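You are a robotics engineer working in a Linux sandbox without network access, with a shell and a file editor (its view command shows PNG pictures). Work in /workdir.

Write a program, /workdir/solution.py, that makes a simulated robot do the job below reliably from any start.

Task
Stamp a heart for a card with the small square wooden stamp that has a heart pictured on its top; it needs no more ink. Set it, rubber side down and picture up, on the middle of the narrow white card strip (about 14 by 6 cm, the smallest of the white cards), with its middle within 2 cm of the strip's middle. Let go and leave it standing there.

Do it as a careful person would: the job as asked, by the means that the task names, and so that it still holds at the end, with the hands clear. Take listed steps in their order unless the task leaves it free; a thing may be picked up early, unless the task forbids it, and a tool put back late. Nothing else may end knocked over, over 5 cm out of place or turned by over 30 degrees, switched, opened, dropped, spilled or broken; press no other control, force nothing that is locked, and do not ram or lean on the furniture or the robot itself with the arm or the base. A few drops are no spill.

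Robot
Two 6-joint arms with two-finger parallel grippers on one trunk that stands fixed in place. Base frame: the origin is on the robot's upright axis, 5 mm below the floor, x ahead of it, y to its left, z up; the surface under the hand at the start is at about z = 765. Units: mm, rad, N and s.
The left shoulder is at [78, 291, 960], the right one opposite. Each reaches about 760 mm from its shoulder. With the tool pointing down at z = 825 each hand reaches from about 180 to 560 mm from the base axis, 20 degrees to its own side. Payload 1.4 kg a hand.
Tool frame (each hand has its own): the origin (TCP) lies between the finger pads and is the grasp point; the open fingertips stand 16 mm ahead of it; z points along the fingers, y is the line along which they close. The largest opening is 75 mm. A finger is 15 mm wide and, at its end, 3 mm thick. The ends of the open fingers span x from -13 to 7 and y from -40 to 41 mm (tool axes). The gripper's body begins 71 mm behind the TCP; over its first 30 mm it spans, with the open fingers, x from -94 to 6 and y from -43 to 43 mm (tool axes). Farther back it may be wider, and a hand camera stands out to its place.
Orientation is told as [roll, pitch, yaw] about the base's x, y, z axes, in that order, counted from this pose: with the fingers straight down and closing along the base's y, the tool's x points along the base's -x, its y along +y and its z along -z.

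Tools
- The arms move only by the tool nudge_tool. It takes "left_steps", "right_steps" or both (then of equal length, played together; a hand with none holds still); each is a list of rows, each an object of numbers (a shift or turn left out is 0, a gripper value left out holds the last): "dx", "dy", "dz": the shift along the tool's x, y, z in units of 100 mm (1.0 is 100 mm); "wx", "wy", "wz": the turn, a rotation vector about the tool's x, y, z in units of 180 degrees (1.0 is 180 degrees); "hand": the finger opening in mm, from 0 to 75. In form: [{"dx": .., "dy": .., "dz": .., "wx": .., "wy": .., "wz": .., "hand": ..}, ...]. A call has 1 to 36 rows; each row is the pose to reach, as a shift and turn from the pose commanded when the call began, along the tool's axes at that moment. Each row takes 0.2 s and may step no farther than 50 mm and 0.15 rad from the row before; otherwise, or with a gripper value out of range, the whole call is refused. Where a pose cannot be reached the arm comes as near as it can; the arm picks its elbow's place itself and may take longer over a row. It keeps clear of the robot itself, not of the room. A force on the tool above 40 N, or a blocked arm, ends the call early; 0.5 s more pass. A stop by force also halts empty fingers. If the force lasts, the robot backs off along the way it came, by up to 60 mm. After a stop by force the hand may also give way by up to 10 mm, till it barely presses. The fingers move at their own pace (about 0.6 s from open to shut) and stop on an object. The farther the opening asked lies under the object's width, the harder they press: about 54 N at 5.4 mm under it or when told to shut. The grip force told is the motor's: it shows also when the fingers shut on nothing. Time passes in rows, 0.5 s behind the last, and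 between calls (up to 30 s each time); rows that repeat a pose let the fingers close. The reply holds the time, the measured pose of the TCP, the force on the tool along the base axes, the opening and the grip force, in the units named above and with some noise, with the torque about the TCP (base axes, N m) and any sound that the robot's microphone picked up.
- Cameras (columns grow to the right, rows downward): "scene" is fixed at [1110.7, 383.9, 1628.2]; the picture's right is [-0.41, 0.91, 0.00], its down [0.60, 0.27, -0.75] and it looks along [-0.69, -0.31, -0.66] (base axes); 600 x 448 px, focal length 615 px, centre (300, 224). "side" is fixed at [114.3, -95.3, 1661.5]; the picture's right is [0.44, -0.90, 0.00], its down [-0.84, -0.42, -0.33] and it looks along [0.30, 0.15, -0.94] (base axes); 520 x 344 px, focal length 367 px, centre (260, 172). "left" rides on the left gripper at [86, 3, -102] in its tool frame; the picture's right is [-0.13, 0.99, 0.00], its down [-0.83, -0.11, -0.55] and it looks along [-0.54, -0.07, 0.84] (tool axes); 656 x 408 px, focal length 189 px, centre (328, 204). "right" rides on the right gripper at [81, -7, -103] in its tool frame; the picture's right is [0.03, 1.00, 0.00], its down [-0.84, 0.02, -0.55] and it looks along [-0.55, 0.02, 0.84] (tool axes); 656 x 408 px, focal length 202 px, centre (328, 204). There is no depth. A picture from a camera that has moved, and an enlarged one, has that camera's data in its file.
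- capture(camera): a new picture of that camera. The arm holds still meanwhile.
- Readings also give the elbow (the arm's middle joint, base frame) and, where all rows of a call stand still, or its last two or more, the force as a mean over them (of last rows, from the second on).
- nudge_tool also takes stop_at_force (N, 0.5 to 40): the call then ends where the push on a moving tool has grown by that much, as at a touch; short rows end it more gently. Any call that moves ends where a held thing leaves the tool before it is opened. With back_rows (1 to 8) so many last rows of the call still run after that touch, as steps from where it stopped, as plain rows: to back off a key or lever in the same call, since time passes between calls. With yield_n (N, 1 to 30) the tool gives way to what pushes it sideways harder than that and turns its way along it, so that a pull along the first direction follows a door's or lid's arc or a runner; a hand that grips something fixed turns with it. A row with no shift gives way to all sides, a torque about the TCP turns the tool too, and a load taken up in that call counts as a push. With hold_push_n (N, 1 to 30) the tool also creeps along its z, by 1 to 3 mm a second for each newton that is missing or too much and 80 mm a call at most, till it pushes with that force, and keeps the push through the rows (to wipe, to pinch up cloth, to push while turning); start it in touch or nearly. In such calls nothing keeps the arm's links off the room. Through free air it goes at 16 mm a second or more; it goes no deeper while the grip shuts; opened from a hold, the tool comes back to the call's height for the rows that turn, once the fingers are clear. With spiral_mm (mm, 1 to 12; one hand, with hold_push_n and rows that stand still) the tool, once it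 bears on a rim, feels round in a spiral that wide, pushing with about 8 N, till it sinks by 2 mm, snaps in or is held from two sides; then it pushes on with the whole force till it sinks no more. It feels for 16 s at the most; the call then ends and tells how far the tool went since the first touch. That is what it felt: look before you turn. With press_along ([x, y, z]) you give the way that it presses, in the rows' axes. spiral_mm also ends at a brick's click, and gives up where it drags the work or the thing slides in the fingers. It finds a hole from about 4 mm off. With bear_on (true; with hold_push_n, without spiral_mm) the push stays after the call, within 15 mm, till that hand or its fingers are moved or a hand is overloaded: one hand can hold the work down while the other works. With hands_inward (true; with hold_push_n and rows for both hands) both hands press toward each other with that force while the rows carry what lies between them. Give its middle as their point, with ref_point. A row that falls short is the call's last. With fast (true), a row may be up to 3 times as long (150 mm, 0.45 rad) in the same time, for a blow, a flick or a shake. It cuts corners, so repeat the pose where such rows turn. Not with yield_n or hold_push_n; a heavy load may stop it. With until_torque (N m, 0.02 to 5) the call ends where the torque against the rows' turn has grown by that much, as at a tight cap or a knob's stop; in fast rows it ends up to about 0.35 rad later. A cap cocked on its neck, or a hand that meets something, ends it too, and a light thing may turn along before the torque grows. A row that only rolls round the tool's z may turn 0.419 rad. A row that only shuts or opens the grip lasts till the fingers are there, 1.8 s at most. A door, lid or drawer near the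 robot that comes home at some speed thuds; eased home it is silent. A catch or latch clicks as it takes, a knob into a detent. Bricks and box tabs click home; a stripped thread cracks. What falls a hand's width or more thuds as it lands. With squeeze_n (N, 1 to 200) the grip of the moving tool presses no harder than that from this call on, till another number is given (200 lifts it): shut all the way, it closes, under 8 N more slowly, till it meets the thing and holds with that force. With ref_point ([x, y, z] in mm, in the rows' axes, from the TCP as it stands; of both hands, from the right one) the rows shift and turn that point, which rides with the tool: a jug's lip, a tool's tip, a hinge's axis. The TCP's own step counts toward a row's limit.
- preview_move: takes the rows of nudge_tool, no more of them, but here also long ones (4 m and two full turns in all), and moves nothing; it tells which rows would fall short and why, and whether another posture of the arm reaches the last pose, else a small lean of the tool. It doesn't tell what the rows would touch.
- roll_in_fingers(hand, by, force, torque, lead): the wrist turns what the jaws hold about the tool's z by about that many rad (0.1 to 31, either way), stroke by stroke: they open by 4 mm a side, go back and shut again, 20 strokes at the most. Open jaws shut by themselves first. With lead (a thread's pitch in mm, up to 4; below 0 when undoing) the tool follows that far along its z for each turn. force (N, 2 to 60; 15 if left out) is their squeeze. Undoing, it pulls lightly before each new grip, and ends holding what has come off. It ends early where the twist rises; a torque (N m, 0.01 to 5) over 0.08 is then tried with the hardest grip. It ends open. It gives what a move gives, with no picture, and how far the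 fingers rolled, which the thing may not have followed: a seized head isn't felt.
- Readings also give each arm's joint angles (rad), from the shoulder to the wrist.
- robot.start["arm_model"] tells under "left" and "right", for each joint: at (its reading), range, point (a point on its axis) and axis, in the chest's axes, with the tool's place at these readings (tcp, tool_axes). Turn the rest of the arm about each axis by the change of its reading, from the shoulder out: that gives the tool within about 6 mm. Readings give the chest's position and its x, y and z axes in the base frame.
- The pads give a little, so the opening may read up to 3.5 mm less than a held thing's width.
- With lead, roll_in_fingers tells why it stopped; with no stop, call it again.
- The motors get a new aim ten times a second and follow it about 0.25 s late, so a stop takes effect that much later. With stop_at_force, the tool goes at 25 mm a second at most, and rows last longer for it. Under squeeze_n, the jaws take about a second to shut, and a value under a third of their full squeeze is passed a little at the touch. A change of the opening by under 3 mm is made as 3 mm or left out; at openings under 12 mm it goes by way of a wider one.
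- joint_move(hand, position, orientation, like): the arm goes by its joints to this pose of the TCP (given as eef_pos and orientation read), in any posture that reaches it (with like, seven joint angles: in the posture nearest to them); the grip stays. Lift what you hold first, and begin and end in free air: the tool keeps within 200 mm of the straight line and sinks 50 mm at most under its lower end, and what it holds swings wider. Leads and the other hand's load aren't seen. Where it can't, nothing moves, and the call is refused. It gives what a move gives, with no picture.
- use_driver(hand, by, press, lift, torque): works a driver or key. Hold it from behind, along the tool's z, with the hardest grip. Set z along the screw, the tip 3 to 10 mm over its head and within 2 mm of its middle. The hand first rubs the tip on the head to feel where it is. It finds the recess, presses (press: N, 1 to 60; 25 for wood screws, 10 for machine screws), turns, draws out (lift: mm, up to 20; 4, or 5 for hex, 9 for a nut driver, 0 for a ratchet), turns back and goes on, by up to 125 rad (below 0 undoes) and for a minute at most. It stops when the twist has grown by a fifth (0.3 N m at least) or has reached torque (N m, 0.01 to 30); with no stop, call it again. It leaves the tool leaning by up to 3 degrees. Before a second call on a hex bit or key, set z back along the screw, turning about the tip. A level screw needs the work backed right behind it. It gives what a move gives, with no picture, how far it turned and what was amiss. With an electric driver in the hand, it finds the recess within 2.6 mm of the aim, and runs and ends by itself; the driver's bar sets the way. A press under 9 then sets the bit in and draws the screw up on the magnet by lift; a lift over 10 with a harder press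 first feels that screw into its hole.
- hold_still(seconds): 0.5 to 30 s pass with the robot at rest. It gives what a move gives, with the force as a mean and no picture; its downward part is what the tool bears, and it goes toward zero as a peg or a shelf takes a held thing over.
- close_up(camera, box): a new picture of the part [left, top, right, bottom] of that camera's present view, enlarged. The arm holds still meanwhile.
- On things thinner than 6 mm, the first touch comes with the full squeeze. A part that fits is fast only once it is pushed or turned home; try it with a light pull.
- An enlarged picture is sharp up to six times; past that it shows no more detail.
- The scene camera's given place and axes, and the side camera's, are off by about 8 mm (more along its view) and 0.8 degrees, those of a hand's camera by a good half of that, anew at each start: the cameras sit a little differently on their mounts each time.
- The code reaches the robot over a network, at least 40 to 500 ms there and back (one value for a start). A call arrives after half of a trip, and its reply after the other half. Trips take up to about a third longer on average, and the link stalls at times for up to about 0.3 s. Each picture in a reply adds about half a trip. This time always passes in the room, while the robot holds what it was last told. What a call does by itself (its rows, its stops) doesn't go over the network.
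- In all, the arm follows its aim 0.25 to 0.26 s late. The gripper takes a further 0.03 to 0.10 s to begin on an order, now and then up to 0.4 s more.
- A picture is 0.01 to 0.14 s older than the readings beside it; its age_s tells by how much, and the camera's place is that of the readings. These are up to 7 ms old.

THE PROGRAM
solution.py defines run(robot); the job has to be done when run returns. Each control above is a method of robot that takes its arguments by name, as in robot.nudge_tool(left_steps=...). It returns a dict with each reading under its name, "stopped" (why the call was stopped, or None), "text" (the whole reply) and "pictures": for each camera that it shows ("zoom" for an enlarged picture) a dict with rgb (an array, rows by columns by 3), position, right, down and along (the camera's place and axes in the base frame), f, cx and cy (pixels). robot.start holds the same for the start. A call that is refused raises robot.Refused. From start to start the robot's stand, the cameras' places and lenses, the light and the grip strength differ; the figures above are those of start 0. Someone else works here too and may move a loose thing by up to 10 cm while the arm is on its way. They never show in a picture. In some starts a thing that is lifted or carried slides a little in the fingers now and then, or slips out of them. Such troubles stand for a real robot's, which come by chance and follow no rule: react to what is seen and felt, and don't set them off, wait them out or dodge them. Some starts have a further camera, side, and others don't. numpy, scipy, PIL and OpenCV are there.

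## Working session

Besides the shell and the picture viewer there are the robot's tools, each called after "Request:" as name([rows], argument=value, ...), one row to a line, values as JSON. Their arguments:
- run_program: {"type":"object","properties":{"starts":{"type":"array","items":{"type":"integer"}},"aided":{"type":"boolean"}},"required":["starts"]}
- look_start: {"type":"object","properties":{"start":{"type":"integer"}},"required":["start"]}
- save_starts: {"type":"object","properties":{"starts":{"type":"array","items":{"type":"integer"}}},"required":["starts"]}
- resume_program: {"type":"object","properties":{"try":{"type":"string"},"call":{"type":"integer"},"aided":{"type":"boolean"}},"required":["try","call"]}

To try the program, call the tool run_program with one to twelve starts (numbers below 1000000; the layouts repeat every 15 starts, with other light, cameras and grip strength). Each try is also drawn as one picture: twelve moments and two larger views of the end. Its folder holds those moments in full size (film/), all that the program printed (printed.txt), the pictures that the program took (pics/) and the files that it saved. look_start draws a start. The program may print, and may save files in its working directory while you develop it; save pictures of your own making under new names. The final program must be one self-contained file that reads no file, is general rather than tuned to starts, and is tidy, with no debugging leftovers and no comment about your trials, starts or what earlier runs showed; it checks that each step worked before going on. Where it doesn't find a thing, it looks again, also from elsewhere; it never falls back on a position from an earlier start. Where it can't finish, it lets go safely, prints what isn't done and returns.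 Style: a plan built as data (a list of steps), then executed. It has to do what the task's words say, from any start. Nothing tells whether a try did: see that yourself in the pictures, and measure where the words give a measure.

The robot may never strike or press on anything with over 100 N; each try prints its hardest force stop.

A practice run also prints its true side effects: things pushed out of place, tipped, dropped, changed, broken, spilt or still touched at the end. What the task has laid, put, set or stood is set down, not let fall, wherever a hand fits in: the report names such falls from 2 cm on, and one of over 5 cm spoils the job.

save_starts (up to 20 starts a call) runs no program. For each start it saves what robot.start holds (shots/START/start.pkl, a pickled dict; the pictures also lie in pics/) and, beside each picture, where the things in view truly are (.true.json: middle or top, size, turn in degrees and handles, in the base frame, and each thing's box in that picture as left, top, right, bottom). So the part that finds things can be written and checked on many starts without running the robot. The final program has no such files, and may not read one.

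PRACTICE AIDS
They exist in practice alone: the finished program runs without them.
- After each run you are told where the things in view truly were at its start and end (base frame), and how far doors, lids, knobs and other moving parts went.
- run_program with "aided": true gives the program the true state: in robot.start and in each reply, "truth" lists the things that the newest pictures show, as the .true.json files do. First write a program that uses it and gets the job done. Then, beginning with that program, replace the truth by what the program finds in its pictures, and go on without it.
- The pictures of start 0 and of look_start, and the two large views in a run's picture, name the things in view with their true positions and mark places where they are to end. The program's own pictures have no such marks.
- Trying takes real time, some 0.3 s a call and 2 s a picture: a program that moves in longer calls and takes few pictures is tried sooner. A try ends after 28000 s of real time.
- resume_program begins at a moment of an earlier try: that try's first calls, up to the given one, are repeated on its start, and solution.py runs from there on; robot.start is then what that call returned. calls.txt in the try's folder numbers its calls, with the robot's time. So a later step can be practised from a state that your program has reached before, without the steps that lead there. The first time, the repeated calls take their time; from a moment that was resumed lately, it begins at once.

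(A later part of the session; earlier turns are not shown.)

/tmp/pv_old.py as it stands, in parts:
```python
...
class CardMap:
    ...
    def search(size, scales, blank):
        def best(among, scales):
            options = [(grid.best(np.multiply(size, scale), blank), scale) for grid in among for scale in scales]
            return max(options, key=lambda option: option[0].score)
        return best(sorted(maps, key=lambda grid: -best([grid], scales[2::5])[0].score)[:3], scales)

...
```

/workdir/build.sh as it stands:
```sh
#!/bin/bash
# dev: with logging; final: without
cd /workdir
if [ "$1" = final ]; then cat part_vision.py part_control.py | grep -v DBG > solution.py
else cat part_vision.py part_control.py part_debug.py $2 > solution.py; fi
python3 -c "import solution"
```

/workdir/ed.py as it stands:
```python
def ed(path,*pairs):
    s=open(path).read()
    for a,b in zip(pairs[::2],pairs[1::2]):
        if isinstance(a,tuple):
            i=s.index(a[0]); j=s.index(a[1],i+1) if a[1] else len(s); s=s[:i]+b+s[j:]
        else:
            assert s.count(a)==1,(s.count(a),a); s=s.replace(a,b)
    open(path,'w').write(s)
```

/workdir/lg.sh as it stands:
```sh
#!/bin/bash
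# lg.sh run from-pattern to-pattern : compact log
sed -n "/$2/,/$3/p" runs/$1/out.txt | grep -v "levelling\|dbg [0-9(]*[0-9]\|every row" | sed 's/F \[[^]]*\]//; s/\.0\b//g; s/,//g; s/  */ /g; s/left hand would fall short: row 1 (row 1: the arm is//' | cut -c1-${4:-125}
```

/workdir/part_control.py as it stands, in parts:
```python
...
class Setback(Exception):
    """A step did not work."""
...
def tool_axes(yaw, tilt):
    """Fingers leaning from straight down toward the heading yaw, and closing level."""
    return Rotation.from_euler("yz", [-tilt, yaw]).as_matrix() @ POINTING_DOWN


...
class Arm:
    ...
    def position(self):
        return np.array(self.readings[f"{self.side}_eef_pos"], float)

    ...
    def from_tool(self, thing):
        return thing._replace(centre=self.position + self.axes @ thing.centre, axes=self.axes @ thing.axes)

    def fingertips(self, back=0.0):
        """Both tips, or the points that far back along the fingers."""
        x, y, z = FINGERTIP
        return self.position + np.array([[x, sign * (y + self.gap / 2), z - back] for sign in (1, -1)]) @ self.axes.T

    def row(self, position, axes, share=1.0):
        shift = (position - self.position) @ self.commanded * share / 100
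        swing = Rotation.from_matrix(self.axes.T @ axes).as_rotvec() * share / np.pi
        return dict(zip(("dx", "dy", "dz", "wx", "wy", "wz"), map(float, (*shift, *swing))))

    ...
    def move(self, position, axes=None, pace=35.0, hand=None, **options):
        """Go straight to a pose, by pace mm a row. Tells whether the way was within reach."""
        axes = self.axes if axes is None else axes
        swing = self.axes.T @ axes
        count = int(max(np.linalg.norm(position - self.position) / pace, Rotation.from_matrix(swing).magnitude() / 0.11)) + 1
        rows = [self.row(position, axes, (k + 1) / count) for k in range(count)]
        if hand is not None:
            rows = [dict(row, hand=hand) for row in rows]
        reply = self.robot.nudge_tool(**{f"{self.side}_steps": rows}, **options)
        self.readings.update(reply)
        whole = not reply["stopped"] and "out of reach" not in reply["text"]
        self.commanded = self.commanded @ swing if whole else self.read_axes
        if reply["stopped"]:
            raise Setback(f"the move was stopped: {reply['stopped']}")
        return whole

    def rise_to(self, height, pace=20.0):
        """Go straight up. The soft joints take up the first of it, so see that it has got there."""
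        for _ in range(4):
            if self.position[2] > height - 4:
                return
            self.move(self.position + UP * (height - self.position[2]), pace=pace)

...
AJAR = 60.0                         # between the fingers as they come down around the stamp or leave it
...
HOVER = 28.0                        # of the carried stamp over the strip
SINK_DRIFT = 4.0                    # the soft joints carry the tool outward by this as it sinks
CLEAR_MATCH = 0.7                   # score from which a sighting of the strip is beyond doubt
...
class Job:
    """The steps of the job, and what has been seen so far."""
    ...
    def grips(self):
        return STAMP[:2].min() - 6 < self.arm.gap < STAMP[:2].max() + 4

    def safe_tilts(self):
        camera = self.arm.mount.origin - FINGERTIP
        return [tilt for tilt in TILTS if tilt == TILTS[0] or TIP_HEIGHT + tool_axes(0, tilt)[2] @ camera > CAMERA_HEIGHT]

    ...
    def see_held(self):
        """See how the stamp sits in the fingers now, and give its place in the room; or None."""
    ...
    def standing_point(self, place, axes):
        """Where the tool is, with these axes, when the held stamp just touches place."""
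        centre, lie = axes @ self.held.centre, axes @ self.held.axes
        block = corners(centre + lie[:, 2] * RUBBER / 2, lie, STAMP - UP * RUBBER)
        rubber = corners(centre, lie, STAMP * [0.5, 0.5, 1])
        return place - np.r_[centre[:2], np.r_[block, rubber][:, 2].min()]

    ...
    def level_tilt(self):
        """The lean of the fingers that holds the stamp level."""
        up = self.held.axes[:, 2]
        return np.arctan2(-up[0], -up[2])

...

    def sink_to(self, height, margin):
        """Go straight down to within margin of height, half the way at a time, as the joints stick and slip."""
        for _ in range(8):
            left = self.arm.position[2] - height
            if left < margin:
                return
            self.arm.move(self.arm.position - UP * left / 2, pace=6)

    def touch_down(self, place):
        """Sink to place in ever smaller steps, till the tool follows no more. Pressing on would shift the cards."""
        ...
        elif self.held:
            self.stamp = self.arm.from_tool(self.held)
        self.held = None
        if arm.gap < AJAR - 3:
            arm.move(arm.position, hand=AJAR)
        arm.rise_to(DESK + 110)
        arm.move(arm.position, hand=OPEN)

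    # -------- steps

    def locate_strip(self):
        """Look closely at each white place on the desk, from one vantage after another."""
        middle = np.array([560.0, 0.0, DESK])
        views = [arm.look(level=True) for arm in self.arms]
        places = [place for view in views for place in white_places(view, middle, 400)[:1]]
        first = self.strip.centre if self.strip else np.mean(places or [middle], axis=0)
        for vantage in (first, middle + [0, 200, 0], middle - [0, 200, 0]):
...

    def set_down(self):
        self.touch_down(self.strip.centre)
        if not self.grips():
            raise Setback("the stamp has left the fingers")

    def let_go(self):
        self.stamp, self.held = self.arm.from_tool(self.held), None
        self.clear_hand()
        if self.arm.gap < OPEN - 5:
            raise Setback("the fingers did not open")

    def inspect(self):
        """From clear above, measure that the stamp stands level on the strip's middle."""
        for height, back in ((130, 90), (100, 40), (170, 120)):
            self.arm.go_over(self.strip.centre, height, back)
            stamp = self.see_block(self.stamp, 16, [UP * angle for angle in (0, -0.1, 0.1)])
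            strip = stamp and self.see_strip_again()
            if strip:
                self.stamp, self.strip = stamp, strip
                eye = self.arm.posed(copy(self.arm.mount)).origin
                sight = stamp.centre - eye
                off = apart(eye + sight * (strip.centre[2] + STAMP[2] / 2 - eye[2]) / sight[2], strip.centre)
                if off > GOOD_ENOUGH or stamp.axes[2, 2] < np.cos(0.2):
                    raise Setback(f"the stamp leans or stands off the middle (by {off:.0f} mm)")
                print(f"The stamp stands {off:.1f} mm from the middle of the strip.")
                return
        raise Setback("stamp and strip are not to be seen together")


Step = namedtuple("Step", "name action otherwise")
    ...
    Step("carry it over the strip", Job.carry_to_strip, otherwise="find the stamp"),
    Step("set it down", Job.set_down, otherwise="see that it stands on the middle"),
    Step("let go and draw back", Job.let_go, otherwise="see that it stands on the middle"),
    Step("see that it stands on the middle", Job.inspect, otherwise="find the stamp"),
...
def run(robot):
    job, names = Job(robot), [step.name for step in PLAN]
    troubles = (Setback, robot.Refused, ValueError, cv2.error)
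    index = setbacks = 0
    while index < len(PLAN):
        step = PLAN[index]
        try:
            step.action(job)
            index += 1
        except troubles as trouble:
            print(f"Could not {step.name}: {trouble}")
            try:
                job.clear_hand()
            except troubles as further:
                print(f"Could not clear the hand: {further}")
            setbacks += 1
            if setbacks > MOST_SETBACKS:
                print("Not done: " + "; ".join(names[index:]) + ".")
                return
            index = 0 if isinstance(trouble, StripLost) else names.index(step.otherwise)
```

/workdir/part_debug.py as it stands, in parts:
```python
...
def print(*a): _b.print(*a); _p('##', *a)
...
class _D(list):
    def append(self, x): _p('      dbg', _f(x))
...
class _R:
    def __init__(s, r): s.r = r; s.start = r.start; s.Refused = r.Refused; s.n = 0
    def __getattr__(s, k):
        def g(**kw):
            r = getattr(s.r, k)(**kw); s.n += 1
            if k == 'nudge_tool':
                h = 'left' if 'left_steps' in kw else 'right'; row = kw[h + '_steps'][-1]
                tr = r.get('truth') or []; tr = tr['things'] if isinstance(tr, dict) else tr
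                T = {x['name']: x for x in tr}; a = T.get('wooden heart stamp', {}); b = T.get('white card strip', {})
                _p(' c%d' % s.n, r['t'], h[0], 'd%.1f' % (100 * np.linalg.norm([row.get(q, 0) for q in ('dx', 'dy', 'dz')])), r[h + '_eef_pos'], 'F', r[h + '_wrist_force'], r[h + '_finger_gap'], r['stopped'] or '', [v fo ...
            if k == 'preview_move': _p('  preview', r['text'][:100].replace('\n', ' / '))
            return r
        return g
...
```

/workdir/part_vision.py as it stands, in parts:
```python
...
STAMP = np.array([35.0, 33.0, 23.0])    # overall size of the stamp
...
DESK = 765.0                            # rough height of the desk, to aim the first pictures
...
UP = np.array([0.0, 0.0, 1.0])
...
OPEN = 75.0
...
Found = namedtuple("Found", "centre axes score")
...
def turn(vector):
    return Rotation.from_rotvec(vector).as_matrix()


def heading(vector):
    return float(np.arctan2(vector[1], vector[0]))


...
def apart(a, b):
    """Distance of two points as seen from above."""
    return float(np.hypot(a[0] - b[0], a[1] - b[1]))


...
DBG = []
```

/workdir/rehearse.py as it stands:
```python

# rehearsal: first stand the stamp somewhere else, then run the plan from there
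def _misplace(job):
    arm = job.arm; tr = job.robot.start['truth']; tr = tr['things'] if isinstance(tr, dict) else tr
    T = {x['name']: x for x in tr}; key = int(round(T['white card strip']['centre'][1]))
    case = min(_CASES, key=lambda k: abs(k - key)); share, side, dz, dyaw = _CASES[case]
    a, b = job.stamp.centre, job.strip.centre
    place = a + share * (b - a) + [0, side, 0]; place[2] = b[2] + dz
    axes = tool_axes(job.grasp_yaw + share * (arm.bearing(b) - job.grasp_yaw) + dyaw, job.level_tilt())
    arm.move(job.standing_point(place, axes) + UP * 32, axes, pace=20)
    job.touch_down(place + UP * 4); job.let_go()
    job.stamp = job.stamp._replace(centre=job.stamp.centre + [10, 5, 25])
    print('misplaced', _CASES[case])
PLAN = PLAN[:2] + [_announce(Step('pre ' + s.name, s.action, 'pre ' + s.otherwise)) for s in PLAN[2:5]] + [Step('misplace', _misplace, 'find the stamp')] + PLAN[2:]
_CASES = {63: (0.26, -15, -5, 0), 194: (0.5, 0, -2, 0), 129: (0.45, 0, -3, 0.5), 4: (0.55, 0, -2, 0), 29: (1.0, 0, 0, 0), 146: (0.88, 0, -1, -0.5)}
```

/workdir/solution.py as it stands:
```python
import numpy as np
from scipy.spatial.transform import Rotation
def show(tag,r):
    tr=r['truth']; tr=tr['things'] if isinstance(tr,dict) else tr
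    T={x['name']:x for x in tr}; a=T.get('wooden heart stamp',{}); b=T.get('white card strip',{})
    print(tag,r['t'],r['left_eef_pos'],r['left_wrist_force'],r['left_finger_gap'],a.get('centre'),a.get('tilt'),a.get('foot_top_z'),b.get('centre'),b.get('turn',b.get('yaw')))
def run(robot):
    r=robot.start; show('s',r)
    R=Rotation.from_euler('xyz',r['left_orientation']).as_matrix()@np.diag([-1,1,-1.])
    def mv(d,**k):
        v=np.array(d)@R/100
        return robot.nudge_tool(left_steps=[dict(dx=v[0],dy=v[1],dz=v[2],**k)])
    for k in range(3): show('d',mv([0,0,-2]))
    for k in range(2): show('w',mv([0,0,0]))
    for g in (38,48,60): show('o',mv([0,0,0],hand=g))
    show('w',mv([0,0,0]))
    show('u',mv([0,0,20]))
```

```bash
cd /workdir && python3 - <<'E'
from ed import ed
ed('part_control.py',
'"""Go straight to a pose, by pace mm a row. Tells whether the way was within reach."""',
'"""Go straight to a pose, by pace mm a row, and there set the fingers\' opening to hand."""',
'            rows = [dict(row, hand=hand) for row in rows]\n','            rows.append(dict(rows[-1], hand=hand))\n',
'''            raise Setback(f"the move was stopped: {reply['stopped']}")
        return whole
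''','''            raise Setback(f"the move was stopped: {reply['stopped']}")
''',
('    def sink_to(self','    # -------- steps'),
'''    def lower(self, floor, margin):
        """Sink in ever smaller steps to within margin of floor. Gives the way left: none, if the tool is held up."""
        arm, stuck = self.arm, 0.0
        while arm.position[2] > floor + margin:
            height = arm.position[2] - floor
            step = height / 2 if height > 15 else np.clip(height - 4, 2, 4)
            arm.move(arm.position - UP * step, pace=max(step / 3, 3))
            sunk = floor + height - arm.position[2]
            stuck = stuck + step - sunk if sunk < step / 2 else 0.0
            if stuck > (JOINT_PLAY if height > 15 else height / 2 - 1):
                return 0.0
        return max(arm.position[2] - floor, 0.0)

    def put_down(self, place):
        """Lower the stamp onto place and open as it arrives, for cards slide under a stamp that bears on them."""
        arm = self.arm
        way = self.lower(self.standing_point(place, arm.axes)[2], 15)
        if way:
            self.see_held()
            DBG.append(("floor", self.standing_point(place, arm.axes)))
            way = self.lower(self.standing_point(place, arm.axes)[2] - PRESS, 5)
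        if not self.grips():
            raise Setback("the stamp has left the fingers")
        arm.move(arm.position - UP * way, pace=3, hand=AJAR)
        if arm.gap < AJAR - 8:
            raise Setback("the fingers did not open")
        self.note_release(place[2])

    def note_release(self, floor):
        """Expect the stamp to stand on floor, under where it was held."""
        stamp, self.held = self.arm.from_tool(self.held), None
        self.stamp = Found(np.r_[stamp.centre[:2], floor + STAMP[2] / 2], turn(UP * heading(stamp.axes[:, 0])), 0.0)

    def clear_hand(self):
        """Leave the hand open and up in free air; a stamp still in it is first put back where it stood."""
        arm = self.arm
        if arm is None:
            return
        if self.held and self.grips():
            axes = tool_axes(self.grasp_yaw, np.clip(self.level_tilt(), 0, self.safe_tilts()[-1]))
            place = self.stamp.centre - UP * STAMP[2] / 2
            target = self.standing_point(place, axes)
            if apart(target, arm.position) > 10:
                arm.rise_to(target[2] + 15)
                arm.move(target + UP * 20, axes, pace=20)
            self.put_down(place)
        elif self.held:
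            self.note_release(self.strip.centre[2])
        if arm.gap < AJAR - 8:
            arm.move(arm.position, hand=AJAR)
        arm.rise_to(DESK + 110)
        arm.move(arm.position, hand=OPEN)

''',
('    def set_down(self):','    def inspect'),
'''    def set_down(self):
        self.put_down(self.strip.centre)

    def draw_back(self):
        self.clear_hand()
        if self.arm.fingertips()[:, 2].min() < self.stamp.centre[2] + 40:
            raise Setback("the hand did not rise clear of the stamp")

''',
'''    Step("set it down", Job.set_down,''','''    Step("set it down and let go", Job.set_down,''',
'''Step("let go and draw back", Job.let_go,''','''Step("draw back", Job.draw_back,''',
'''            try:
                job.clear_hand()
            except troubles as further:
                print(f"Could not clear the hand: {further}")
''','''            for _ in range(3):
                try:
                    job.clear_hand()
                    break
                except troubles as further:
                    print(f"Could not clear the hand: {further}")
''')
ed('rehearse.py','job.touch_down(place + UP * 4); job.let_go()','job.put_down(place + UP * 3); job.draw_back()','[10, 5, 25]','[10, 5, 0]')
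E
./build.sh dev rehearse.py
```

```text
(no output)
```

Request:
run_program(starts=[120,125,126,131], aided=true)

```text
start 120: the program crashed; ended at 45 s after 35 calls; force stops 0; side effects: wood heart is still touched; picture: runs/012_start120/film.png
truly, at the start (base frame, mm): wooden heart stamp middle [316.0, -21.0, 794.0], turned -96.0 degrees; white card strip middle [599.0, 63.0, 770.0], its own corners [[580.0, 136.0, 770.0], [561.0, -2.0, 770.0], [618.0, -10.0, 770.0], [637.0, 128.0, 771.0]], 100% lying open; black ink pad middle [316.0, -21.0, 774.0], turned -96.0 degrees; long acrylic block middle [441.0, -330.0, 776.0], turned -101.0 degrees; poppy field cling stamp middle [440.0, -330.0, 767.0], turned 79.0 degrees; grid paper middle [583.0, 67.0, 768.0], its own corners [[469.0, 298.0, 768.0], [420.0, -131.0, 768.0], [697.0, -163.0, 768.0], [747.0, 266.0, 768.0]], 100% lying open; folded white card base middle [604.0, 89.0, 769.0], its own corners [[562.0, 165.0, 770.0], [545.0, 26.0, 770.0], [545.0, 26.0, 768.0], [561.0, 165.0, 768.0]], 52% lying open; black cutting mat middle [645.0, 56.0, 766.0], turned -97.0 degrees; black ink pad lid middle [635.0, -304.0, 771.0], turned -98.0 degrees; poppy stamp case lid middle [669.0, 261.0, 782.0], turned to -0.0 degrees (shut 0.0, open 184.0); poppy stamp case middle [668.0, 264.0, 775.0], turned -86.0 degrees
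truly, at the end (base frame, mm): wooden heart stamp middle [390.0, -20.0, 798.0], turned -78.0 degrees; white card strip middle [599.0, 63.0, 770.0], its own corners [[580.0, 136.0, 770.0], [561.0, -2.0, 770.0], [618.0, -10.0, 770.0], [637.0, 128.0, 771.0]], 100% lying open; black ink pad middle [315.0, -21.0, 774.0], turned -97.0 degrees; grid paper middle [583.0, 67.0, 768.0], its own corners [[469.0, 298.0, 768.0], [420.0, -131.0, 768.0], [697.0, -163.0, 768.0], [747.0, 266.0, 768.0]], 100% lying open; folded white card base middle [604.0, 89.0, 769.0], its own corners [[562.0, 165.0, 770.0], [545.0, 26.0, 770.0], [545.0, 26.0, 768.0], [561.0, 165.0, 768.0]], 52% lying open; black cutting mat middle [645.0, 56.0, 766.0], turned -97.0 degrees; long acrylic block middle [441.0, -330.0, 776.0], turned -101.0 degrees; poppy field cling stamp middle [440.0, -330.0, 767.0], turned 79.0 degrees; stamp cleaner spray trigger middle [366.0, -630.0, 945.0], turned to -0.0 degrees (shut 0.0, open 20.0); stamp scrub pad middle [432.0, -523.0, 772.0], turned -54.0 degrees; dragonfly cling stamp middle [610.0, 215.0, 772.0], turned -86.0 degrees; stamp cleaner spray middle [390.0, -648.0, 877.0], turned -36.0 degrees; black ink pad lid middle [635.0, -304.0, 771.0], turned -98.0 degrees; poppy stamp case lid middle [669.0, 261.0, 782.0], turned to -0.0 degrees (shut 0.0, open 184.0); poppy stamp case middle [668.0, 264.0, 775.0], turned -86.0 degrees; sponge middle [624.0, -465.0, 781.0]
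truly, parts that move: poppy stamp case lid turns from 0 (shut) to 184 (open) degrees: -0 at the start, -0 to -0 on the way, -0 at the end; stamp cleaner spray trigger turns from 0 (shut) to 20 (open) degrees: -0 at the start, -0 to -0 on the way, -0 at the end
Traceback (most recent call last):
  File "solution.py", line 1018, in run
    try: _run(_R(robot))
         ~~~~^^^^^^^^^^^
  File "solution.py", line 958, in run
    step.action(job)
    ~~~~~~~~~~~^^^^^
  File "solution.py", line 1030, in _misplace
    job.put_down(place + UP * 3); job.draw_back()
    ~~~~~~~~~~~~^^^^^^^^^^^^^^^^
  File "solution.py", line 751, in put_down
    way = self.lower(self.standing_point(place, arm.axes)[2], 15)
  File "solution.py", line 744, in lower
    if stuck > (JOINT_PLAY if height > 15 else height / 2 - 1):
                ^^^^^^^^^^
NameError: name 'JOINT_PLAY' is not defined

start 125: the program crashed; ended at 35 s after 34 calls; force stops 0; side effects: wood heart is still touched; picture: runs/012_start125/film.png
truly, at the start (base frame, mm): wooden heart stamp middle [365.0, 20.0, 783.0], turned -91.0 degrees; white card strip middle [640.0, 129.0, 758.0], its own corners [[615.0, 200.0, 759.0], [609.0, 61.0, 758.0], [666.0, 58.0, 759.0], [672.0, 198.0, 759.0]], 100% lying open; black ink pad middle [365.0, 20.0, 762.0], turned -91.0 degrees; grid paper middle [624.0, 132.0, 756.0], its own corners [[489.0, 351.0, 756.0], [479.0, -81.0, 756.0], [758.0, -87.0, 756.0], [768.0, 344.0, 756.0]], 100% lying open; dragonfly cling stamp middle [637.0, 282.0, 760.0], turned -80.0 degrees; folded white card base middle [643.0, 156.0, 757.0], its own corners [[593.0, 227.0, 758.0], [590.0, 87.0, 758.0], [589.0, 87.0, 757.0], [593.0, 227.0, 757.0]], 52% lying open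; long acrylic block middle [530.0, -271.0, 765.0], turned -41.0 degrees; poppy field cling stamp middle [530.0, -272.0, 755.0], turned 139.0 degrees; black cutting mat middle [686.0, 126.0, 755.0], turned -91.0 degrees; poppy stamp case lid middle [691.0, 333.0, 770.0], turned to -0.0 degrees (shut 0.0, open 184.0)
truly, at the end (base frame, mm): wooden heart stamp middle [491.0, 60.0, 788.0], turned -70.0 degrees; white card strip middle [640.0, 129.0, 758.0], its own corners [[615.0, 200.0, 759.0], [609.0, 61.0, 758.0], [666.0, 58.0, 759.0], [672.0, 198.0, 759.0]], 100% lying open; black ink pad middle [365.0, 20.0, 762.0], turned -91.0 degrees; grid paper middle [624.0, 132.0, 756.0], its own corners [[489.0, 351.0, 756.0], [479.0, -81.0, 756.0], [758.0, -87.0, 756.0], [768.0, 344.0, 756.0]], 100% lying open; folded white card base middle [643.0, 156.0, 757.0], its own corners [[593.0, 227.0, 758.0], [590.0, 87.0, 758.0], [589.0, 87.0, 757.0], [593.0, 227.0, 757.0]], 52% lying open; black cutting mat middle [686.0, 126.0, 755.0], turned -91.0 degrees; dragonfly cling stamp middle [637.0, 282.0, 760.0], turned -80.0 degrees; stamp cleaner spray trigger middle [471.0, -583.0, 934.0], turned to -0.0 degrees (shut 0.0, open 20.0); long acrylic block middle [530.0, -271.0, 765.0], turned -41.0 degrees; poppy stamp case lid middle [691.0, 333.0, 770.0], turned to -0.0 degrees (shut 0.0, open 184.0); poppy field cling stamp middle [530.0, -272.0, 755.0], turned 139.0 degrees; poppy stamp case middle [691.0, 336.0, 763.0], turned -80.0 degrees; stamp scrub pad middle [529.0, -458.0, 761.0], turned -106.0 degrees; black ink pad lid middle [712.0, -236.0, 760.0], turned -86.0 degrees; stamp cleaner spray middle [497.0, -598.0, 866.0], turned -31.0 degrees
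truly, parts that move: poppy stamp case lid turns from 0 (shut) to 184 (open) degrees: -0 at the start, -0 to -0 on the way, -0 at the end; stamp cleaner spray trigger turns from 0 (shut) to 20 (open) degrees: -0 at the start, -0 to -0 on the way, -0 at the end
Traceback (most recent call last):
  File "solution.py", line 1018, in run
    try: _run(_R(robot))
         ~~~~^^^^^^^^^^^
  File "solution.py", line 958, in run
    step.action(job)
    ~~~~~~~~~~~^^^^^
  File "solution.py", line 1030, in _misplace
    job.put_down(place + UP * 3); job.draw_back()
    ~~~~~~~~~~~~^^^^^^^^^^^^^^^^
  File "solution.py", line 751, in put_down
    way = self.lower(self.standing_point(place, arm.axes)[2], 15)
  File "solution.py", line 744, in lower
    if stuck > (JOINT_PLAY if height > 15 else height / 2 - 1):
                ^^^^^^^^^^
NameError: name 'JOINT_PLAY' is not defined

start 126: the program crashed; ended at 40 s after 33 calls; force stops 0; side effects: wood heart is still touched; picture: runs/012_start126/film.png
truly, at the start (base frame, mm): wooden heart stamp middle [285.0, 14.0, 797.0], turned -86.0 degrees; white card strip middle [550.0, 146.0, 773.0], its own corners [[519.0, 214.0, 773.0], [524.0, 75.0, 773.0], [581.0, 77.0, 773.0], [576.0, 217.0, 774.0]], 100% lying open; black ink pad middle [285.0, 14.0, 777.0], turned -86.0 degrees; grid paper middle [533.0, 147.0, 771.0], its own corners [[381.0, 354.0, 771.0], [407.0, -77.0, 771.0], [686.0, -60.0, 771.0], [660.0, 371.0, 771.0]], 100% lying open; folded white card base middle [550.0, 172.0, 772.0], its own corners [[495.0, 239.0, 773.0], [503.0, 100.0, 773.0], [503.0, 100.0, 771.0], [495.0, 239.0, 771.0]], 52% lying open; long acrylic block middle [481.0, -264.0, 780.0], turned -72.0 degrees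; poppy field cling stamp middle [481.0, -265.0, 770.0], turned 108.0 degrees; black cutting mat middle [596.0, 146.0, 769.0], turned -87.0 degrees; poppy stamp case lid middle [584.0, 353.0, 785.0], turned to -0.0 degrees (shut 0.0, open 184.0); poppy stamp case middle [583.0, 356.0, 778.0], turned -76.0 degrees
truly, at the end (base frame, mm): wooden heart stamp middle [526.0, 127.0, 806.0], turned -55.0 degrees; white card strip middle [550.0, 146.0, 773.0], its own corners [[519.0, 214.0, 773.0], [524.0, 75.0, 773.0], [581.0, 77.0, 773.0], [576.0, 217.0, 774.0]], 100% lying open; grid paper middle [533.0, 147.0, 771.0], its own corners [[381.0, 354.0, 771.0], [407.0, -77.0, 771.0], [686.0, -60.0, 771.0], [660.0, 371.0, 771.0]], 100% lying open; folded white card base middle [550.0, 172.0, 772.0], its own corners [[495.0, 239.0, 773.0], [503.0, 100.0, 773.0], [503.0, 100.0, 771.0], [495.0, 239.0, 771.0]], 52% lying open; black cutting mat middle [596.0, 146.0, 769.0], turned -87.0 degrees; dragonfly cling stamp middle [534.0, 298.0, 775.0], turned -76.0 degrees; poppy stamp case lid middle [584.0, 353.0, 785.0], turned to -0.0 degrees (shut 0.0, open 184.0); poppy stamp case middle [583.0, 356.0, 778.0], turned -76.0 degrees; black ink pad middle [285.0, 14.0, 777.0], turned -86.0 degrees; stamp cleaner spray trigger middle [441.0, -578.0, 948.0], turned to -0.0 degrees (shut 0.0, open 20.0); stamp scrub pad middle [472.0, -446.0, 775.0], turned -80.0 degrees; long acrylic block middle [481.0, -264.0, 780.0], turned -72.0 degrees; poppy field cling stamp middle [481.0, -265.0, 770.0], turned 108.0 degrees; stamp cleaner spray middle [468.0, -591.0, 880.0], turned -26.0 degrees; wooden fern stamp middle [894.0, 109.0, 779.0], turned -80.0 degrees; black ink pad lid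 middle [662.0, -219.0, 774.0], turned -83.0 degrees
truly, parts that move: poppy stamp case lid turns from 0 (shut) to 184 (open) degrees: -0 at the start, -0 to -0 on the way, -0 at the end; stamp cleaner spray trigger turns from 0 (shut) to 20 (open) degrees: -0 at the start, -0 to -0 on the way, -0 at the end
Traceback (most recent call last):
  File "solution.py", line 1018, in run
    try: _run(_R(robot))
         ~~~~^^^^^^^^^^^
  File "solution.py", line 958, in run
    step.action(job)
    ~~~~~~~~~~~^^^^^
  File "solution.py", line 1030, in _misplace
    job.put_down(place + UP * 3); job.draw_back()
    ~~~~~~~~~~~~^^^^^^^^^^^^^^^^
  File "solution.py", line 751, in put_down
    way = self.lower(self.standing_point(place, arm.axes)[2], 15)
  File "solution.py", line 744, in lower
    if stuck > (JOINT_PLAY if height > 15 else height / 2 - 1):
                ^^^^^^^^^^
NameError: name 'JOINT_PLAY' is not defined

start 131: the program crashed; ended at 51 s after 37 calls; force stops 0; side effects: wood heart is still touched; picture: runs/012_start131/film.png
truly, at the start (base frame, mm): wooden heart stamp middle [328.0, -60.0, 792.0], turned -96.0 degrees; white card strip middle [610.0, 29.0, 767.0], its own corners [[590.0, 102.0, 768.0], [573.0, -37.0, 768.0], [630.0, -44.0, 768.0], [647.0, 95.0, 768.0]], 100% lying open; black ink pad middle [328.0, -60.0, 771.0], turned -96.0 degrees; long acrylic block middle [468.0, -373.0, 774.0], turned -121.0 degrees; poppy field cling stamp middle [467.0, -373.0, 764.0], turned 59.0 degrees; grid paper middle [594.0, 33.0, 766.0], its own corners [[476.0, 261.0, 766.0], [433.0, -168.0, 766.0], [711.0, -196.0, 766.0], [754.0, 234.0, 766.0]], 100% lying open; folded white card base middle [614.0, 55.0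, 766.0], its own corners [[570.0, 130.0, 767.0], [556.0, -9.0, 767.0], [556.0, -9.0, 766.0], [570.0, 130.0, 766.0]], 52% lying open
truly, at the end (base frame, mm): wooden heart stamp middle [610.0, 21.0, 801.0], turned -27.0 degrees; white card strip middle [610.0, 29.0, 767.0], its own corners [[590.0, 102.0, 768.0], [573.0, -37.0, 768.0], [630.0, -44.0, 768.0], [647.0, 95.0, 768.0]], 100% lying open; grid paper middle [594.0, 33.0, 766.0], its own corners [[476.0, 261.0, 766.0], [433.0, -168.0, 766.0], [711.0, -196.0, 766.0], [754.0, 234.0, 766.0]], 100% lying open; folded white card base middle [614.0, 55.0, 766.0], its own corners [[570.0, 130.0, 767.0], [556.0, -9.0, 767.0], [556.0, -9.0, 766.0], [570.0, 130.0, 766.0]], 52% lying open; black cutting mat middle [655.0, 22.0, 764.0], turned -96.0 degrees; dragonfly cling stamp middle [619.0, 181.0, 769.0], turned -85.0 degrees; poppy stamp case lid middle [676.0, 228.0, 779.0], turned to -0.0 degrees (shut 0.0, open 184.0); poppy stamp case middle [676.0, 231.0, 772.0], turned -85.0 degrees; long acrylic block middle [468.0, -373.0, 774.0], turned -121.0 degrees; poppy field cling stamp middle [467.0, -373.0, 764.0], turned 59.0 degrees; black ink pad middle [327.0, -59.0, 771.0], turned -96.0 degrees; stamp cleaner spray trigger middle [387.0, -668.0, 943.0], turned to -0.0 degrees (shut 0.0, open 20.0); stamp scrub pad middle [442.0, -554.0, 770.0], turned -96.0 degrees; wooden star stamp middle [955.0, 39.0, 774.0], turned -121.0 degrees; square acrylic block middle [923.0, -158.0, 770.0], turned -83.0 degrees; black ink pad lid middle [646.0, -339.0, 769.0], turned -104.0 degrees
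truly, parts that move: plate of the stamping platform turns from 0 (shut) to 108 (open) degrees: -0.2 at the start, -0.2 to -0.2 on the way, -0.2 at the end; poppy stamp case lid turns from 0 (shut) to 184 (open) degrees: -0 at the start, -0 to -0 on the way, -0 at the end; stamp cleaner spray trigger turns from 0 (shut) to 20 (open) degrees: -0 at the start, -0 to -0 on the way, -0 at the end
Traceback (most recent call last):
  File "solution.py", line 1018, in run
    try: _run(_R(robot))
         ~~~~^^^^^^^^^^^
  File "solution.py", line 958, in run
    step.action(job)
    ~~~~~~~~~~~^^^^^
  File "solution.py", line 1030, in _misplace
    job.put_down(place + UP * 3); job.draw_back()
    ~~~~~~~~~~~~^^^^^^^^^^^^^^^^
  File "solution.py", line 751, in put_down
    way = self.lower(self.standing_point(place, arm.axes)[2], 15)
  File "solution.py", line 744, in lower
    if stuck > (JOINT_PLAY if height > 15 else height / 2 - 1):
                ^^^^^^^^^^
NameError: name 'JOINT_PLAY' is not defined
```

```bash
cd /workdir && python3 - <<'E'
from ed import ed
ed('part_control.py','SINK_DRIFT = 4.0 ','''PRESS = 1.0                         # how far past the touch the stamp is set down
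JOINT_PLAY = 35.0                   # of a move that the joints' friction may take up before the tool follows
SINK_DRIFT = 4.0 ''')
E
cat > lint.py <<'E'
import dis,builtins,types,re,solution
src=open('solution.py').read()
def walk(c):
    for i in dis.get_instructions(c):
        if i.opname=='LOAD_GLOBAL' and not hasattr(solution,i.argval) and not hasattr(builtins,i.argval): print('UNDEFINED',i.argval)
    for k in c.co_consts:
        if isinstance(k,types.CodeType): walk(k)
walk(compile(src,'s','exec'))
for n in set(re.findall(r'(?:self|job|arm|Job)\.(\w+)\(',src)):
    if not re.search(r'def %s\('%n,src): print('NO METHOD',n)
for n in re.findall(r'^\s*def (\w+)|^([A-Z_]+) =',src,re.M):
    n=n[0] or n[1]
    if len(re.findall(r'\b%s\b'%n,src))<2 and n not in('run','__getattr__'): print('unused',n)
for k,l in enumerate(src.split('\n')):
    if len(l)>125 and '_pickle' not in src[:src.index(l)+len(l)]: print('long',k,len(l))
E
sed -i 's/python3 -c "import solution"/python3 lint.py/' build.sh; ./build.sh dev rehearse.py
```

```text
long 223 126
```

Request:
run_program(starts=[120,125,126,131], aided=true)

```text
start 120: the program ran to its end; ended at 102 s after 84 calls; force stops 0; side effects: none; picture: runs/013_start120/film.png
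truly, at the start (base frame, mm): wooden heart stamp middle [316.0, -21.0, 794.0], turned -96.0 degrees; white card strip middle [599.0, 63.0, 770.0], its own corners [[580.0, 136.0, 770.0], [561.0, -2.0, 770.0], [618.0, -10.0, 770.0], [637.0, 128.0, 771.0]], 100% lying open; black ink pad middle [316.0, -21.0, 774.0], turned -96.0 degrees; long acrylic block middle [441.0, -330.0, 776.0], turned -101.0 degrees; poppy field cling stamp middle [440.0, -330.0, 767.0], turned 79.0 degrees; grid paper middle [583.0, 67.0, 768.0], its own corners [[469.0, 298.0, 768.0], [420.0, -131.0, 768.0], [697.0, -163.0, 768.0], [747.0, 266.0, 768.0]], 100% lying open; folded white card base middle [604.0, 89.0, 769.0], its own corners [[562.0, 165.0, 770.0], [545.0, 26.0, 770.0], [545.0, 26.0, 768.0], [561.0, 165.0, 768.0]], 52% lying open; black cutting mat middle [645.0, 56.0, 766.0], turned -97.0 degrees; black ink pad lid middle [635.0, -304.0, 771.0], turned -98.0 degrees; poppy stamp case lid middle [669.0, 261.0, 782.0], turned to -0.0 degrees (shut 0.0, open 184.0); poppy stamp case middle [668.0, 264.0, 775.0], turned -86.0 degrees
truly, at the end (base frame, mm): wooden heart stamp middle [595.0, 68.0, 781.0], turned -24.0 degrees; white card strip middle [599.0, 63.0, 770.0], its own corners [[580.0, 136.0, 770.0], [561.0, -2.0, 770.0], [618.0, -10.0, 770.0], [637.0, 128.0, 771.0]], 100% lying open; grid paper middle [583.0, 67.0, 768.0], its own corners [[469.0, 298.0, 768.0], [420.0, -131.0, 768.0], [697.0, -163.0, 768.0], [747.0, 266.0, 768.0]], 100% lying open; folded white card base middle [604.0, 89.0, 769.0], its own corners [[562.0, 165.0, 770.0], [545.0, 26.0, 770.0], [545.0, 26.0, 768.0], [561.0, 165.0, 768.0]], 52% lying open; black cutting mat middle [645.0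, 56.0, 766.0], turned -97.0 degrees; dragonfly cling stamp middle [610.0, 215.0, 772.0], turned -86.0 degrees; poppy stamp case lid middle [669.0, 261.0, 782.0], turned to -0.0 degrees (shut 0.0, open 184.0); poppy stamp case middle [668.0, 264.0, 775.0], turned -86.0 degrees; black ink pad middle [305.0, -19.0, 774.0], turned -96.0 degrees; long acrylic block middle [441.0, -330.0, 776.0], turned -101.0 degrees; poppy field cling stamp middle [440.0, -330.0, 767.0], turned 79.0 degrees; stamp cleaner spray trigger middle [366.0, -630.0, 945.0], turned to -0.0 degrees (shut 0.0, open 20.0); stamp scrub pad middle [432.0, -523.0, 772.0], turned -54.0 degrees; stamp cleaner spray middle [390.0, -648.0, 877.0], turned -36.0 degrees; plywood gift tag middle [724.0, 426.0, 767.0], turned -3.0 degrees; sponge middle [624.0, -465.0, 781.0]
truly, parts that move: poppy stamp case lid turns from 0 (shut) to 184 (open) degrees: -0 at the start, -0 to -0 on the way, -0 at the end; stamp cleaner spray trigger turns from 0 (shut) to 20 (open) degrees: -0 at the start, -0 to -0 on the way, -0 at the end
misplaced (0.26, -15, -5, 0)
The stamp stands 8.6 mm from the middle of the strip.

start 125: the program ran to its end; ended at 104 s after 120 calls; force stops 0; side effects: none; picture: runs/013_start125/film.png
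truly, at the start (base frame, mm): wooden heart stamp middle [365.0, 20.0, 783.0], turned -91.0 degrees; white card strip middle [640.0, 129.0, 758.0], its own corners [[615.0, 200.0, 759.0], [609.0, 61.0, 758.0], [666.0, 58.0, 759.0], [672.0, 198.0, 759.0]], 100% lying open; black ink pad middle [365.0, 20.0, 762.0], turned -91.0 degrees; grid paper middle [624.0, 132.0, 756.0], its own corners [[489.0, 351.0, 756.0], [479.0, -81.0, 756.0], [758.0, -87.0, 756.0], [768.0, 344.0, 756.0]], 100% lying open; dragonfly cling stamp middle [637.0, 282.0, 760.0], turned -80.0 degrees; folded white card base middle [643.0, 156.0, 757.0], its own corners [[593.0, 227.0, 758.0], [590.0, 87.0, 758.0], [589.0, 87.0, 757.0], [593.0, 227.0, 757.0]], 52% lying open; long acrylic block middle [530.0, -271.0, 765.0], turned -41.0 degrees; poppy field cling stamp middle [530.0, -272.0, 755.0], turned 139.0 degrees; black cutting mat middle [686.0, 126.0, 755.0], turned -91.0 degrees; poppy stamp case lid middle [691.0, 333.0, 770.0], turned to -0.0 degrees (shut 0.0, open 184.0)
truly, at the end (base frame, mm): wooden heart stamp middle [636.0, 131.0, 770.0], turned -19.0 degrees; white card strip middle [640.0, 129.0, 758.0], its own corners [[615.0, 200.0, 759.0], [608.0, 61.0, 759.0], [665.0, 58.0, 759.0], [672.0, 198.0, 759.0]], 100% lying open; grid paper middle [624.0, 132.0, 756.0], its own corners [[489.0, 351.0, 756.0], [479.0, -81.0, 756.0], [758.0, -87.0, 756.0], [768.0, 344.0, 756.0]], 100% lying open; folded white card base middle [643.0, 156.0, 757.0], its own corners [[593.0, 227.0, 758.0], [589.0, 87.0, 758.0], [589.0, 87.0, 757.0], [593.0, 227.0, 757.0]], 52% lying open; black cutting mat middle [686.0, 126.0, 755.0], turned -91.0 degrees; dragonfly cling stamp middle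 [637.0, 282.0, 760.0], turned -80.0 degrees; poppy stamp case lid middle [691.0, 333.0, 770.0], turned to -0.0 degrees (shut 0.0, open 184.0); poppy stamp case middle [691.0, 336.0, 763.0], turned -80.0 degrees; black ink pad middle [362.0, 22.0, 762.0], turned -92.0 degrees; stamp cleaner spray trigger middle [471.0, -583.0, 934.0], turned to -0.0 degrees (shut 0.0, open 20.0); long acrylic block middle [530.0, -271.0, 765.0], turned -41.0 degrees; poppy field cling stamp middle [530.0, -272.0, 755.0], turned 139.0 degrees; stamp scrub pad middle [529.0, -458.0, 761.0], turned -106.0 degrees; stamp cleaner spray middle [497.0, -598.0, 866.0], turned -31.0 degrees; plywood gift tag middle [713.0, 506.0, 755.0], turned 10.0 degrees; black ink pad lid middle [712.0, -236.0, 760.0], turned -86.0 degrees
truly, parts that move: poppy stamp case lid turns from 0 (shut) to 184 (open) degrees: -0 at the start, -0 to -0 on the way, -0 at the end; stamp cleaner spray trigger turns from 0 (shut) to 20 (open) degrees: -0 at the start, -0 to -0 on the way, -0 at the end
Could not pre reach for the stamp: the fingers did not get around the stamp
misplaced (0.45, 0, -3, 0.5)
The stamp stands 7.3 mm from the middle of the strip.

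start 126: the program ran to its end; ended at 98 s after 87 calls; force stops 0; side effects: none; picture: runs/013_start126/film.png
truly, at the start (base frame, mm): wooden heart stamp middle [285.0, 14.0, 797.0], turned -86.0 degrees; white card strip middle [550.0, 146.0, 773.0], its own corners [[519.0, 214.0, 773.0], [524.0, 75.0, 773.0], [581.0, 77.0, 773.0], [576.0, 217.0, 774.0]], 100% lying open; black ink pad middle [285.0, 14.0, 777.0], turned -86.0 degrees; grid paper middle [533.0, 147.0, 771.0], its own corners [[381.0, 354.0, 771.0], [407.0, -77.0, 771.0], [686.0, -60.0, 771.0], [660.0, 371.0, 771.0]], 100% lying open; folded white card base middle [550.0, 172.0, 772.0], its own corners [[495.0, 239.0, 773.0], [503.0, 100.0, 773.0], [503.0, 100.0, 771.0], [495.0, 239.0, 771.0]], 52% lying open; long acrylic block middle [481.0, -264.0, 780.0], turned -72.0 degrees; poppy field cling stamp middle [481.0, -265.0, 770.0], turned 108.0 degrees; black cutting mat middle [596.0, 146.0, 769.0], turned -87.0 degrees; poppy stamp case lid middle [584.0, 353.0, 785.0], turned to -0.0 degrees (shut 0.0, open 184.0); poppy stamp case middle [583.0, 356.0, 778.0], turned -76.0 degrees
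truly, at the end (base frame, mm): wooden heart stamp middle [541.0, 148.0, 784.0], turned 0.0 degrees; white card strip middle [546.0, 146.0, 773.0], its own corners [[518.0, 216.0, 773.0], [517.0, 77.0, 773.0], [574.0, 76.0, 774.0], [575.0, 216.0, 774.0]], 100% lying open; grid paper middle [532.0, 147.0, 771.0], its own corners [[381.0, 355.0, 771.0], [404.0, -76.0, 771.0], [683.0, -61.0, 771.0], [660.0, 371.0, 771.0]], 100% lying open; folded white card base middle [549.0, 173.0, 772.0], its own corners [[494.0, 240.0, 773.0], [502.0, 100.0, 773.0], [501.0, 100.0, 771.0], [494.0, 240.0, 771.0]], 52% lying open; black cutting mat middle [596.0, 146.0, 769.0], turned -87.0 degrees; dragonfly cling stamp middle [534.0, 298.0, 775.0], turned -76.0 degrees; poppy stamp case lid middle [584.0, 353.0, 785.0], turned to -0.0 degrees (shut 0.0, open 184.0); poppy stamp case middle [583.0, 356.0, 778.0], turned -76.0 degrees; black ink pad middle [285.0, 14.0, 777.0], turned -86.0 degrees; stamp cleaner spray trigger middle [441.0, -578.0, 948.0], turned to -0.0 degrees (shut 0.0, open 20.0); stamp scrub pad middle [472.0, -446.0, 775.0], turned -80.0 degrees; long acrylic block middle [481.0, -264.0, 780.0], turned -72.0 degrees; poppy field cling stamp middle [481.0, -265.0, 770.0], turned 108.0 degrees; stamp cleaner spray middle [468.0, -591.0, 880.0], turned -26.0 degrees; plywood gift tag middle [578.0, 521.0, 770.0], turned 4.0 degrees; wooden star stamp middle [887.0, 199.0, 779.0], turned -165.0 degrees
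truly, parts that move: poppy stamp case lid turns from 0 (shut) to 184 (open) degrees: -0 at the start, -0 to -0 on the way, -0 at the end; stamp cleaner spray trigger turns from 0 (shut) to 20 (open) degrees: -0 at the start, -0 to -0 on the way, -0 at the end
misplaced (0.88, 0, -1, -0.5)
The stamp stands 4.1 mm from the middle of the strip.

start 131: the program ran to its end; ended at 112 s after 95 calls; force stops 0; side effects: none; picture: runs/013_start131/film.png
truly, at the start (base frame, mm): wooden heart stamp middle [328.0, -60.0, 792.0], turned -96.0 degrees; white card strip middle [610.0, 29.0, 767.0], its own corners [[590.0, 102.0, 768.0], [573.0, -37.0, 768.0], [630.0, -44.0, 768.0], [647.0, 95.0, 768.0]], 100% lying open; black ink pad middle [328.0, -60.0, 771.0], turned -96.0 degrees; long acrylic block middle [468.0, -373.0, 774.0], turned -121.0 degrees; poppy field cling stamp middle [467.0, -373.0, 764.0], turned 59.0 degrees; grid paper middle [594.0, 33.0, 766.0], its own corners [[476.0, 261.0, 766.0], [433.0, -168.0, 766.0], [711.0, -196.0, 766.0], [754.0, 234.0, 766.0]], 100% lying open; folded white card base middle [614.0, 55.0, 766.0], its own corners [[570.0, 130.0, 767.0], [556.0, -9.0, 767.0], [556.0, -9.0, 766.0], [570.0, 130.0, 766.0]], 52% lying open
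truly, at the end (base frame, mm): wooden heart stamp middle [609.0, 31.0, 779.0], turned -26.0 degrees; white card strip middle [609.0, 28.0, 767.0], its own corners [[589.0, 101.0, 768.0], [572.0, -37.0, 768.0], [629.0, -44.0, 768.0], [645.0, 94.0, 768.0]], 100% lying open; grid paper middle [594.0, 33.0, 766.0], its own corners [[476.0, 261.0, 766.0], [434.0, -169.0, 766.0], [712.0, -196.0, 766.0], [754.0, 234.0, 766.0]], 100% lying open; folded white card base middle [615.0, 55.0, 766.0], its own corners [[571.0, 130.0, 767.0], [556.0, -9.0, 767.0], [556.0, -9.0, 766.0], [571.0, 130.0, 766.0]], 52% lying open; black cutting mat middle [655.0, 22.0, 764.0], turned -96.0 degrees; dragonfly cling stamp middle [619.0, 182.0, 769.0], turned -85.0 degrees; poppy stamp case lid middle [676.0, 228.0, 779.0], turned to -0.0 degrees (shut 0.0, open 184.0); poppy stamp case middle [676.0, 231.0, 772.0], turned -85.0 degrees; black ink pad middle [327.0, -59.0, 771.0], turned -96.0 degrees; long acrylic block middle [468.0, -373.0, 774.0], turned -121.0 degrees; poppy field cling stamp middle [467.0, -373.0, 764.0], turned 59.0 degrees; stamp cleaner spray trigger middle [387.0, -668.0, 943.0], turned to -0.0 degrees (shut 0.0, open 20.0); stamp scrub pad middle [442.0, -554.0, 770.0], turned -96.0 degrees; stamp cleaner spray middle [412.0, -686.0, 875.0], turned -36.0 degrees; plywood gift tag middle [712.0, 389.0, 764.0], turned -5.0 degrees; black ink pad lid middle [646.0, -339.0, 769.0], turned -104.0 degrees
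truly, parts that move: plate of the stamping platform turns from 0 (shut) to 108 (open) degrees: -0.2 at the start, -0.2 to -0.2 on the way, -0.2 at the end; poppy stamp case lid turns from 0 (shut) to 184 (open) degrees: -0 at the start, -0 to -0 on the way, -0 at the end; stamp cleaner spray trigger turns from 0 (shut) to 20 (open) degrees: -0 at the start, -0 to -0 on the way, -0 at the end
misplaced (1.0, 0, 0, 0)
The stamp stands 2.7 mm from the middle of the strip.
```

```bash
cd /workdir && for r in 120 125 126 131; do echo == $r; ./lg.sh 013_start$r "^STEP set it" "STEP draw" 110 | tail -6; done; ./lg.sh 013_start125 "STEP pre reach" "STEP pre grip" 120 | grep -v preview
```

```text
== 120
 c75 91.2 l d8.3 [607.1 68.6 795.9] 32.1 | [597 67 790] 0 779 [599 63 770]
 36 fit_block [608.5 67.8 785.6] [-23.3 0.6 -0.2] 0.95
 dbg (floor [609.4 64.8 787.7])
 c77 93.5 l d4 [605.4 69.4 789] 32.1 | [595 68 784] 0 772 [599 63 770]
 c78 94.9 l d2.3 [605.1 69.3 787.9] 60 | [595 68 781] 0 770 [599 63 770]
STEP draw back
== 125
 dbg (floor [645.5 126. 776.3])
 c111 95.2 l d4 [641.2 127.6 782.9] 32.1 | [635 131 778] 1 766 [640 129 758]
 c112 96.2 l d3.6 [641.6 127.6 780.3] 32.1 | [635 131 775] 1 763 [640 129 758]
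 c113 97 l d2 [641.6 127.4 778.8] 32.1 | [635 131 774] 1 762 [640 129 758]
 c114 98.3 l d3.5 [642 127.1 775.8] 60.1 | [636 131 770] 0 758 [640 129 758]
STEP draw back
== 126
 dbg (floor [554.8 145.9 791.9])
 c78 88.2 l d4 [551 146.2 800.5] 32.2 | [543 147 793] 1 781 [546 146 773]
 c79 89.3 l d4 [551.8 146 796.3] 32.2 | [544 147 789] 1 777 [546 146 773]
 c80 90.2 l d2 [549.5 146.6 791.8] 32.2 | [541 148 784] 1 773 [546 146 773]
 c81 91.5 l d0.9 [551.5 146 793] 59.9 | [541 148 784] 0 773 [546 146 773]
STEP draw back
== 131
 39 fit_block [618.9 30.8 795.4] [-26.3 -0.2 -1.5] 0.95
 dbg (floor [614.8 30.6 789.1])
 c87 102.7 l d7.6 [615.4 32.4 796.3] 32.1 | [609 31 787] 2 775 [608 28 767]
 c88 103.8 l d4 [614.4 33.2 790.8] 32.1 | [608 32 782] 2 770 [608 28 767]
 c89 105.2 l d2.7 [614.1 33.2 786.6] 60.1 | [609 31 779] 0 767 [609 28 767]
STEP draw back
STEP pre reach for the stamp
STEP reach for the stamp
 c26 23.6 l d37.2 [360.7 20.4 859.8] 60.1 | [365 20 783] 0 771 [640 129 758]
 c27 24.8 l d28.7 [368 16.6 841] 60.1 | [365 20 783] 0 771 [640 129 758]
 17 fit_block [399.4 24. 773.5] [-81.7 2.4 -0.2] 0.73
 c29 27 l d53 [388.6 25.2 790.3] 60.1 | [365 20 783] 0 771 [640 129 758]
 18 fit_block [383.5 26.3 779.2] [-86.9 -0.6 -3.2] 0.85
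 c31 28.3 l d10.7 [380.7 27.8 783.4] 60.1 | [365 20 783] 0 771 [640 129 758]
 19 fit_block [385.1 26.4 779.2] [-80. 1.5 -1.8] 0.98
 c33 29.7 l d4.9 [380.6 25 793.1] 60.1 | [365 20 783] 0 771 [640 129 758]
 20 fit_block [382.8 26. 779.8] [-86.3 0.1 -2.7] 0.83
 c35 31 l d5.8 [377.3 25.9 784.7] 60.1 | [365 20 783] 0 771 [640 129 758]
 21 fit_block [384.8 25.5 779.3] [-78.5 1.6 -1.1] 0.97
 c37 32.5 l d4.1 [380 23 792.5] 60.1 | [365 20 783] 0 771 [640 129 758]
 22 fit_block [381.9 26.7 780.3] [-84.7 -0.5 -2.7] 0.81
 c39 33.9 l d5.9 [374.5 27.6 780.4] 60.1 | [364 21 783] 0 771 [640 129 758]
 23 fit_block [384.4 28.4 780.1] [-77.1 1.1 -0.4] 0.96
## Could not pre reach for the stamp: the fingers did not get around the stamp
 c41 36 l d94.6 [374.7 28.2 873] 60.1 | [364 21 783] 0 771 [640 129 758]
 c42 37.2 l d0 [375.1 27.8 875.9] 75 | [364 21 783] 0 771 [640 129 758]
STEP pre find the stamp
STEP find the stamp
 c43 39.7 l d55.6 [370.1 41 936.8] 75 | [364 21 783] 0 771 [640 129 758]
 25 heart_places ([396.4 19.4 779.5] [352.9 53.9 779.5] [430.9 7.4 779.5] [351.4 10.4 779.5])
 26 find_heart [393. 22.9 779.9] [-90.8 0. 0. ] 0.95
 c46 41.3 l d62.9 [382.1 30.6 899.2] 75 ['row 2 (row 2: joint 4 at its end (1 is at the shoulder); short by 21 mm and 0.
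 27 find_heart [385.7 22. 778.8] [-91.3 0. 0. ] 0.95
 28 fit_block [386.9 22.4 780.4] [-90.3 2.2 -5.4] 1.00
STEP pre reach for the stamp
STEP reach for the stamp
 c57 45.7 l d36.8 [387.7 47.5 858.7] 60.1 | [364 21 783] 0 771 [640 129 758]
 c58 46.9 l d28.3 [389.2 38.6 840.7] 60.1 | [364 21 783] 0 771 [640 129 758]
 29 fit_block [372.1 13.4 774.7] [-89.6 1.2 -7.1] 0.92
 c60 49 l d51.8 [370.3 20 795.5] 60.1 | [364 21 783] 0 771 [640 129 758]
 30 fit_block [367.6 13.9 777.8] [-88.8 -0.5 -6.2] 0.85
 c62 50.4 l d9.1 [367.9 19.9 786.4] 60.1 | [364 21 783] 0 771 [640 129 758]
 31 fit_block [366.9 14.3 777.8] [-88.3 -0.3 -6.3] 0.94
STEP pre grip and lift it
```

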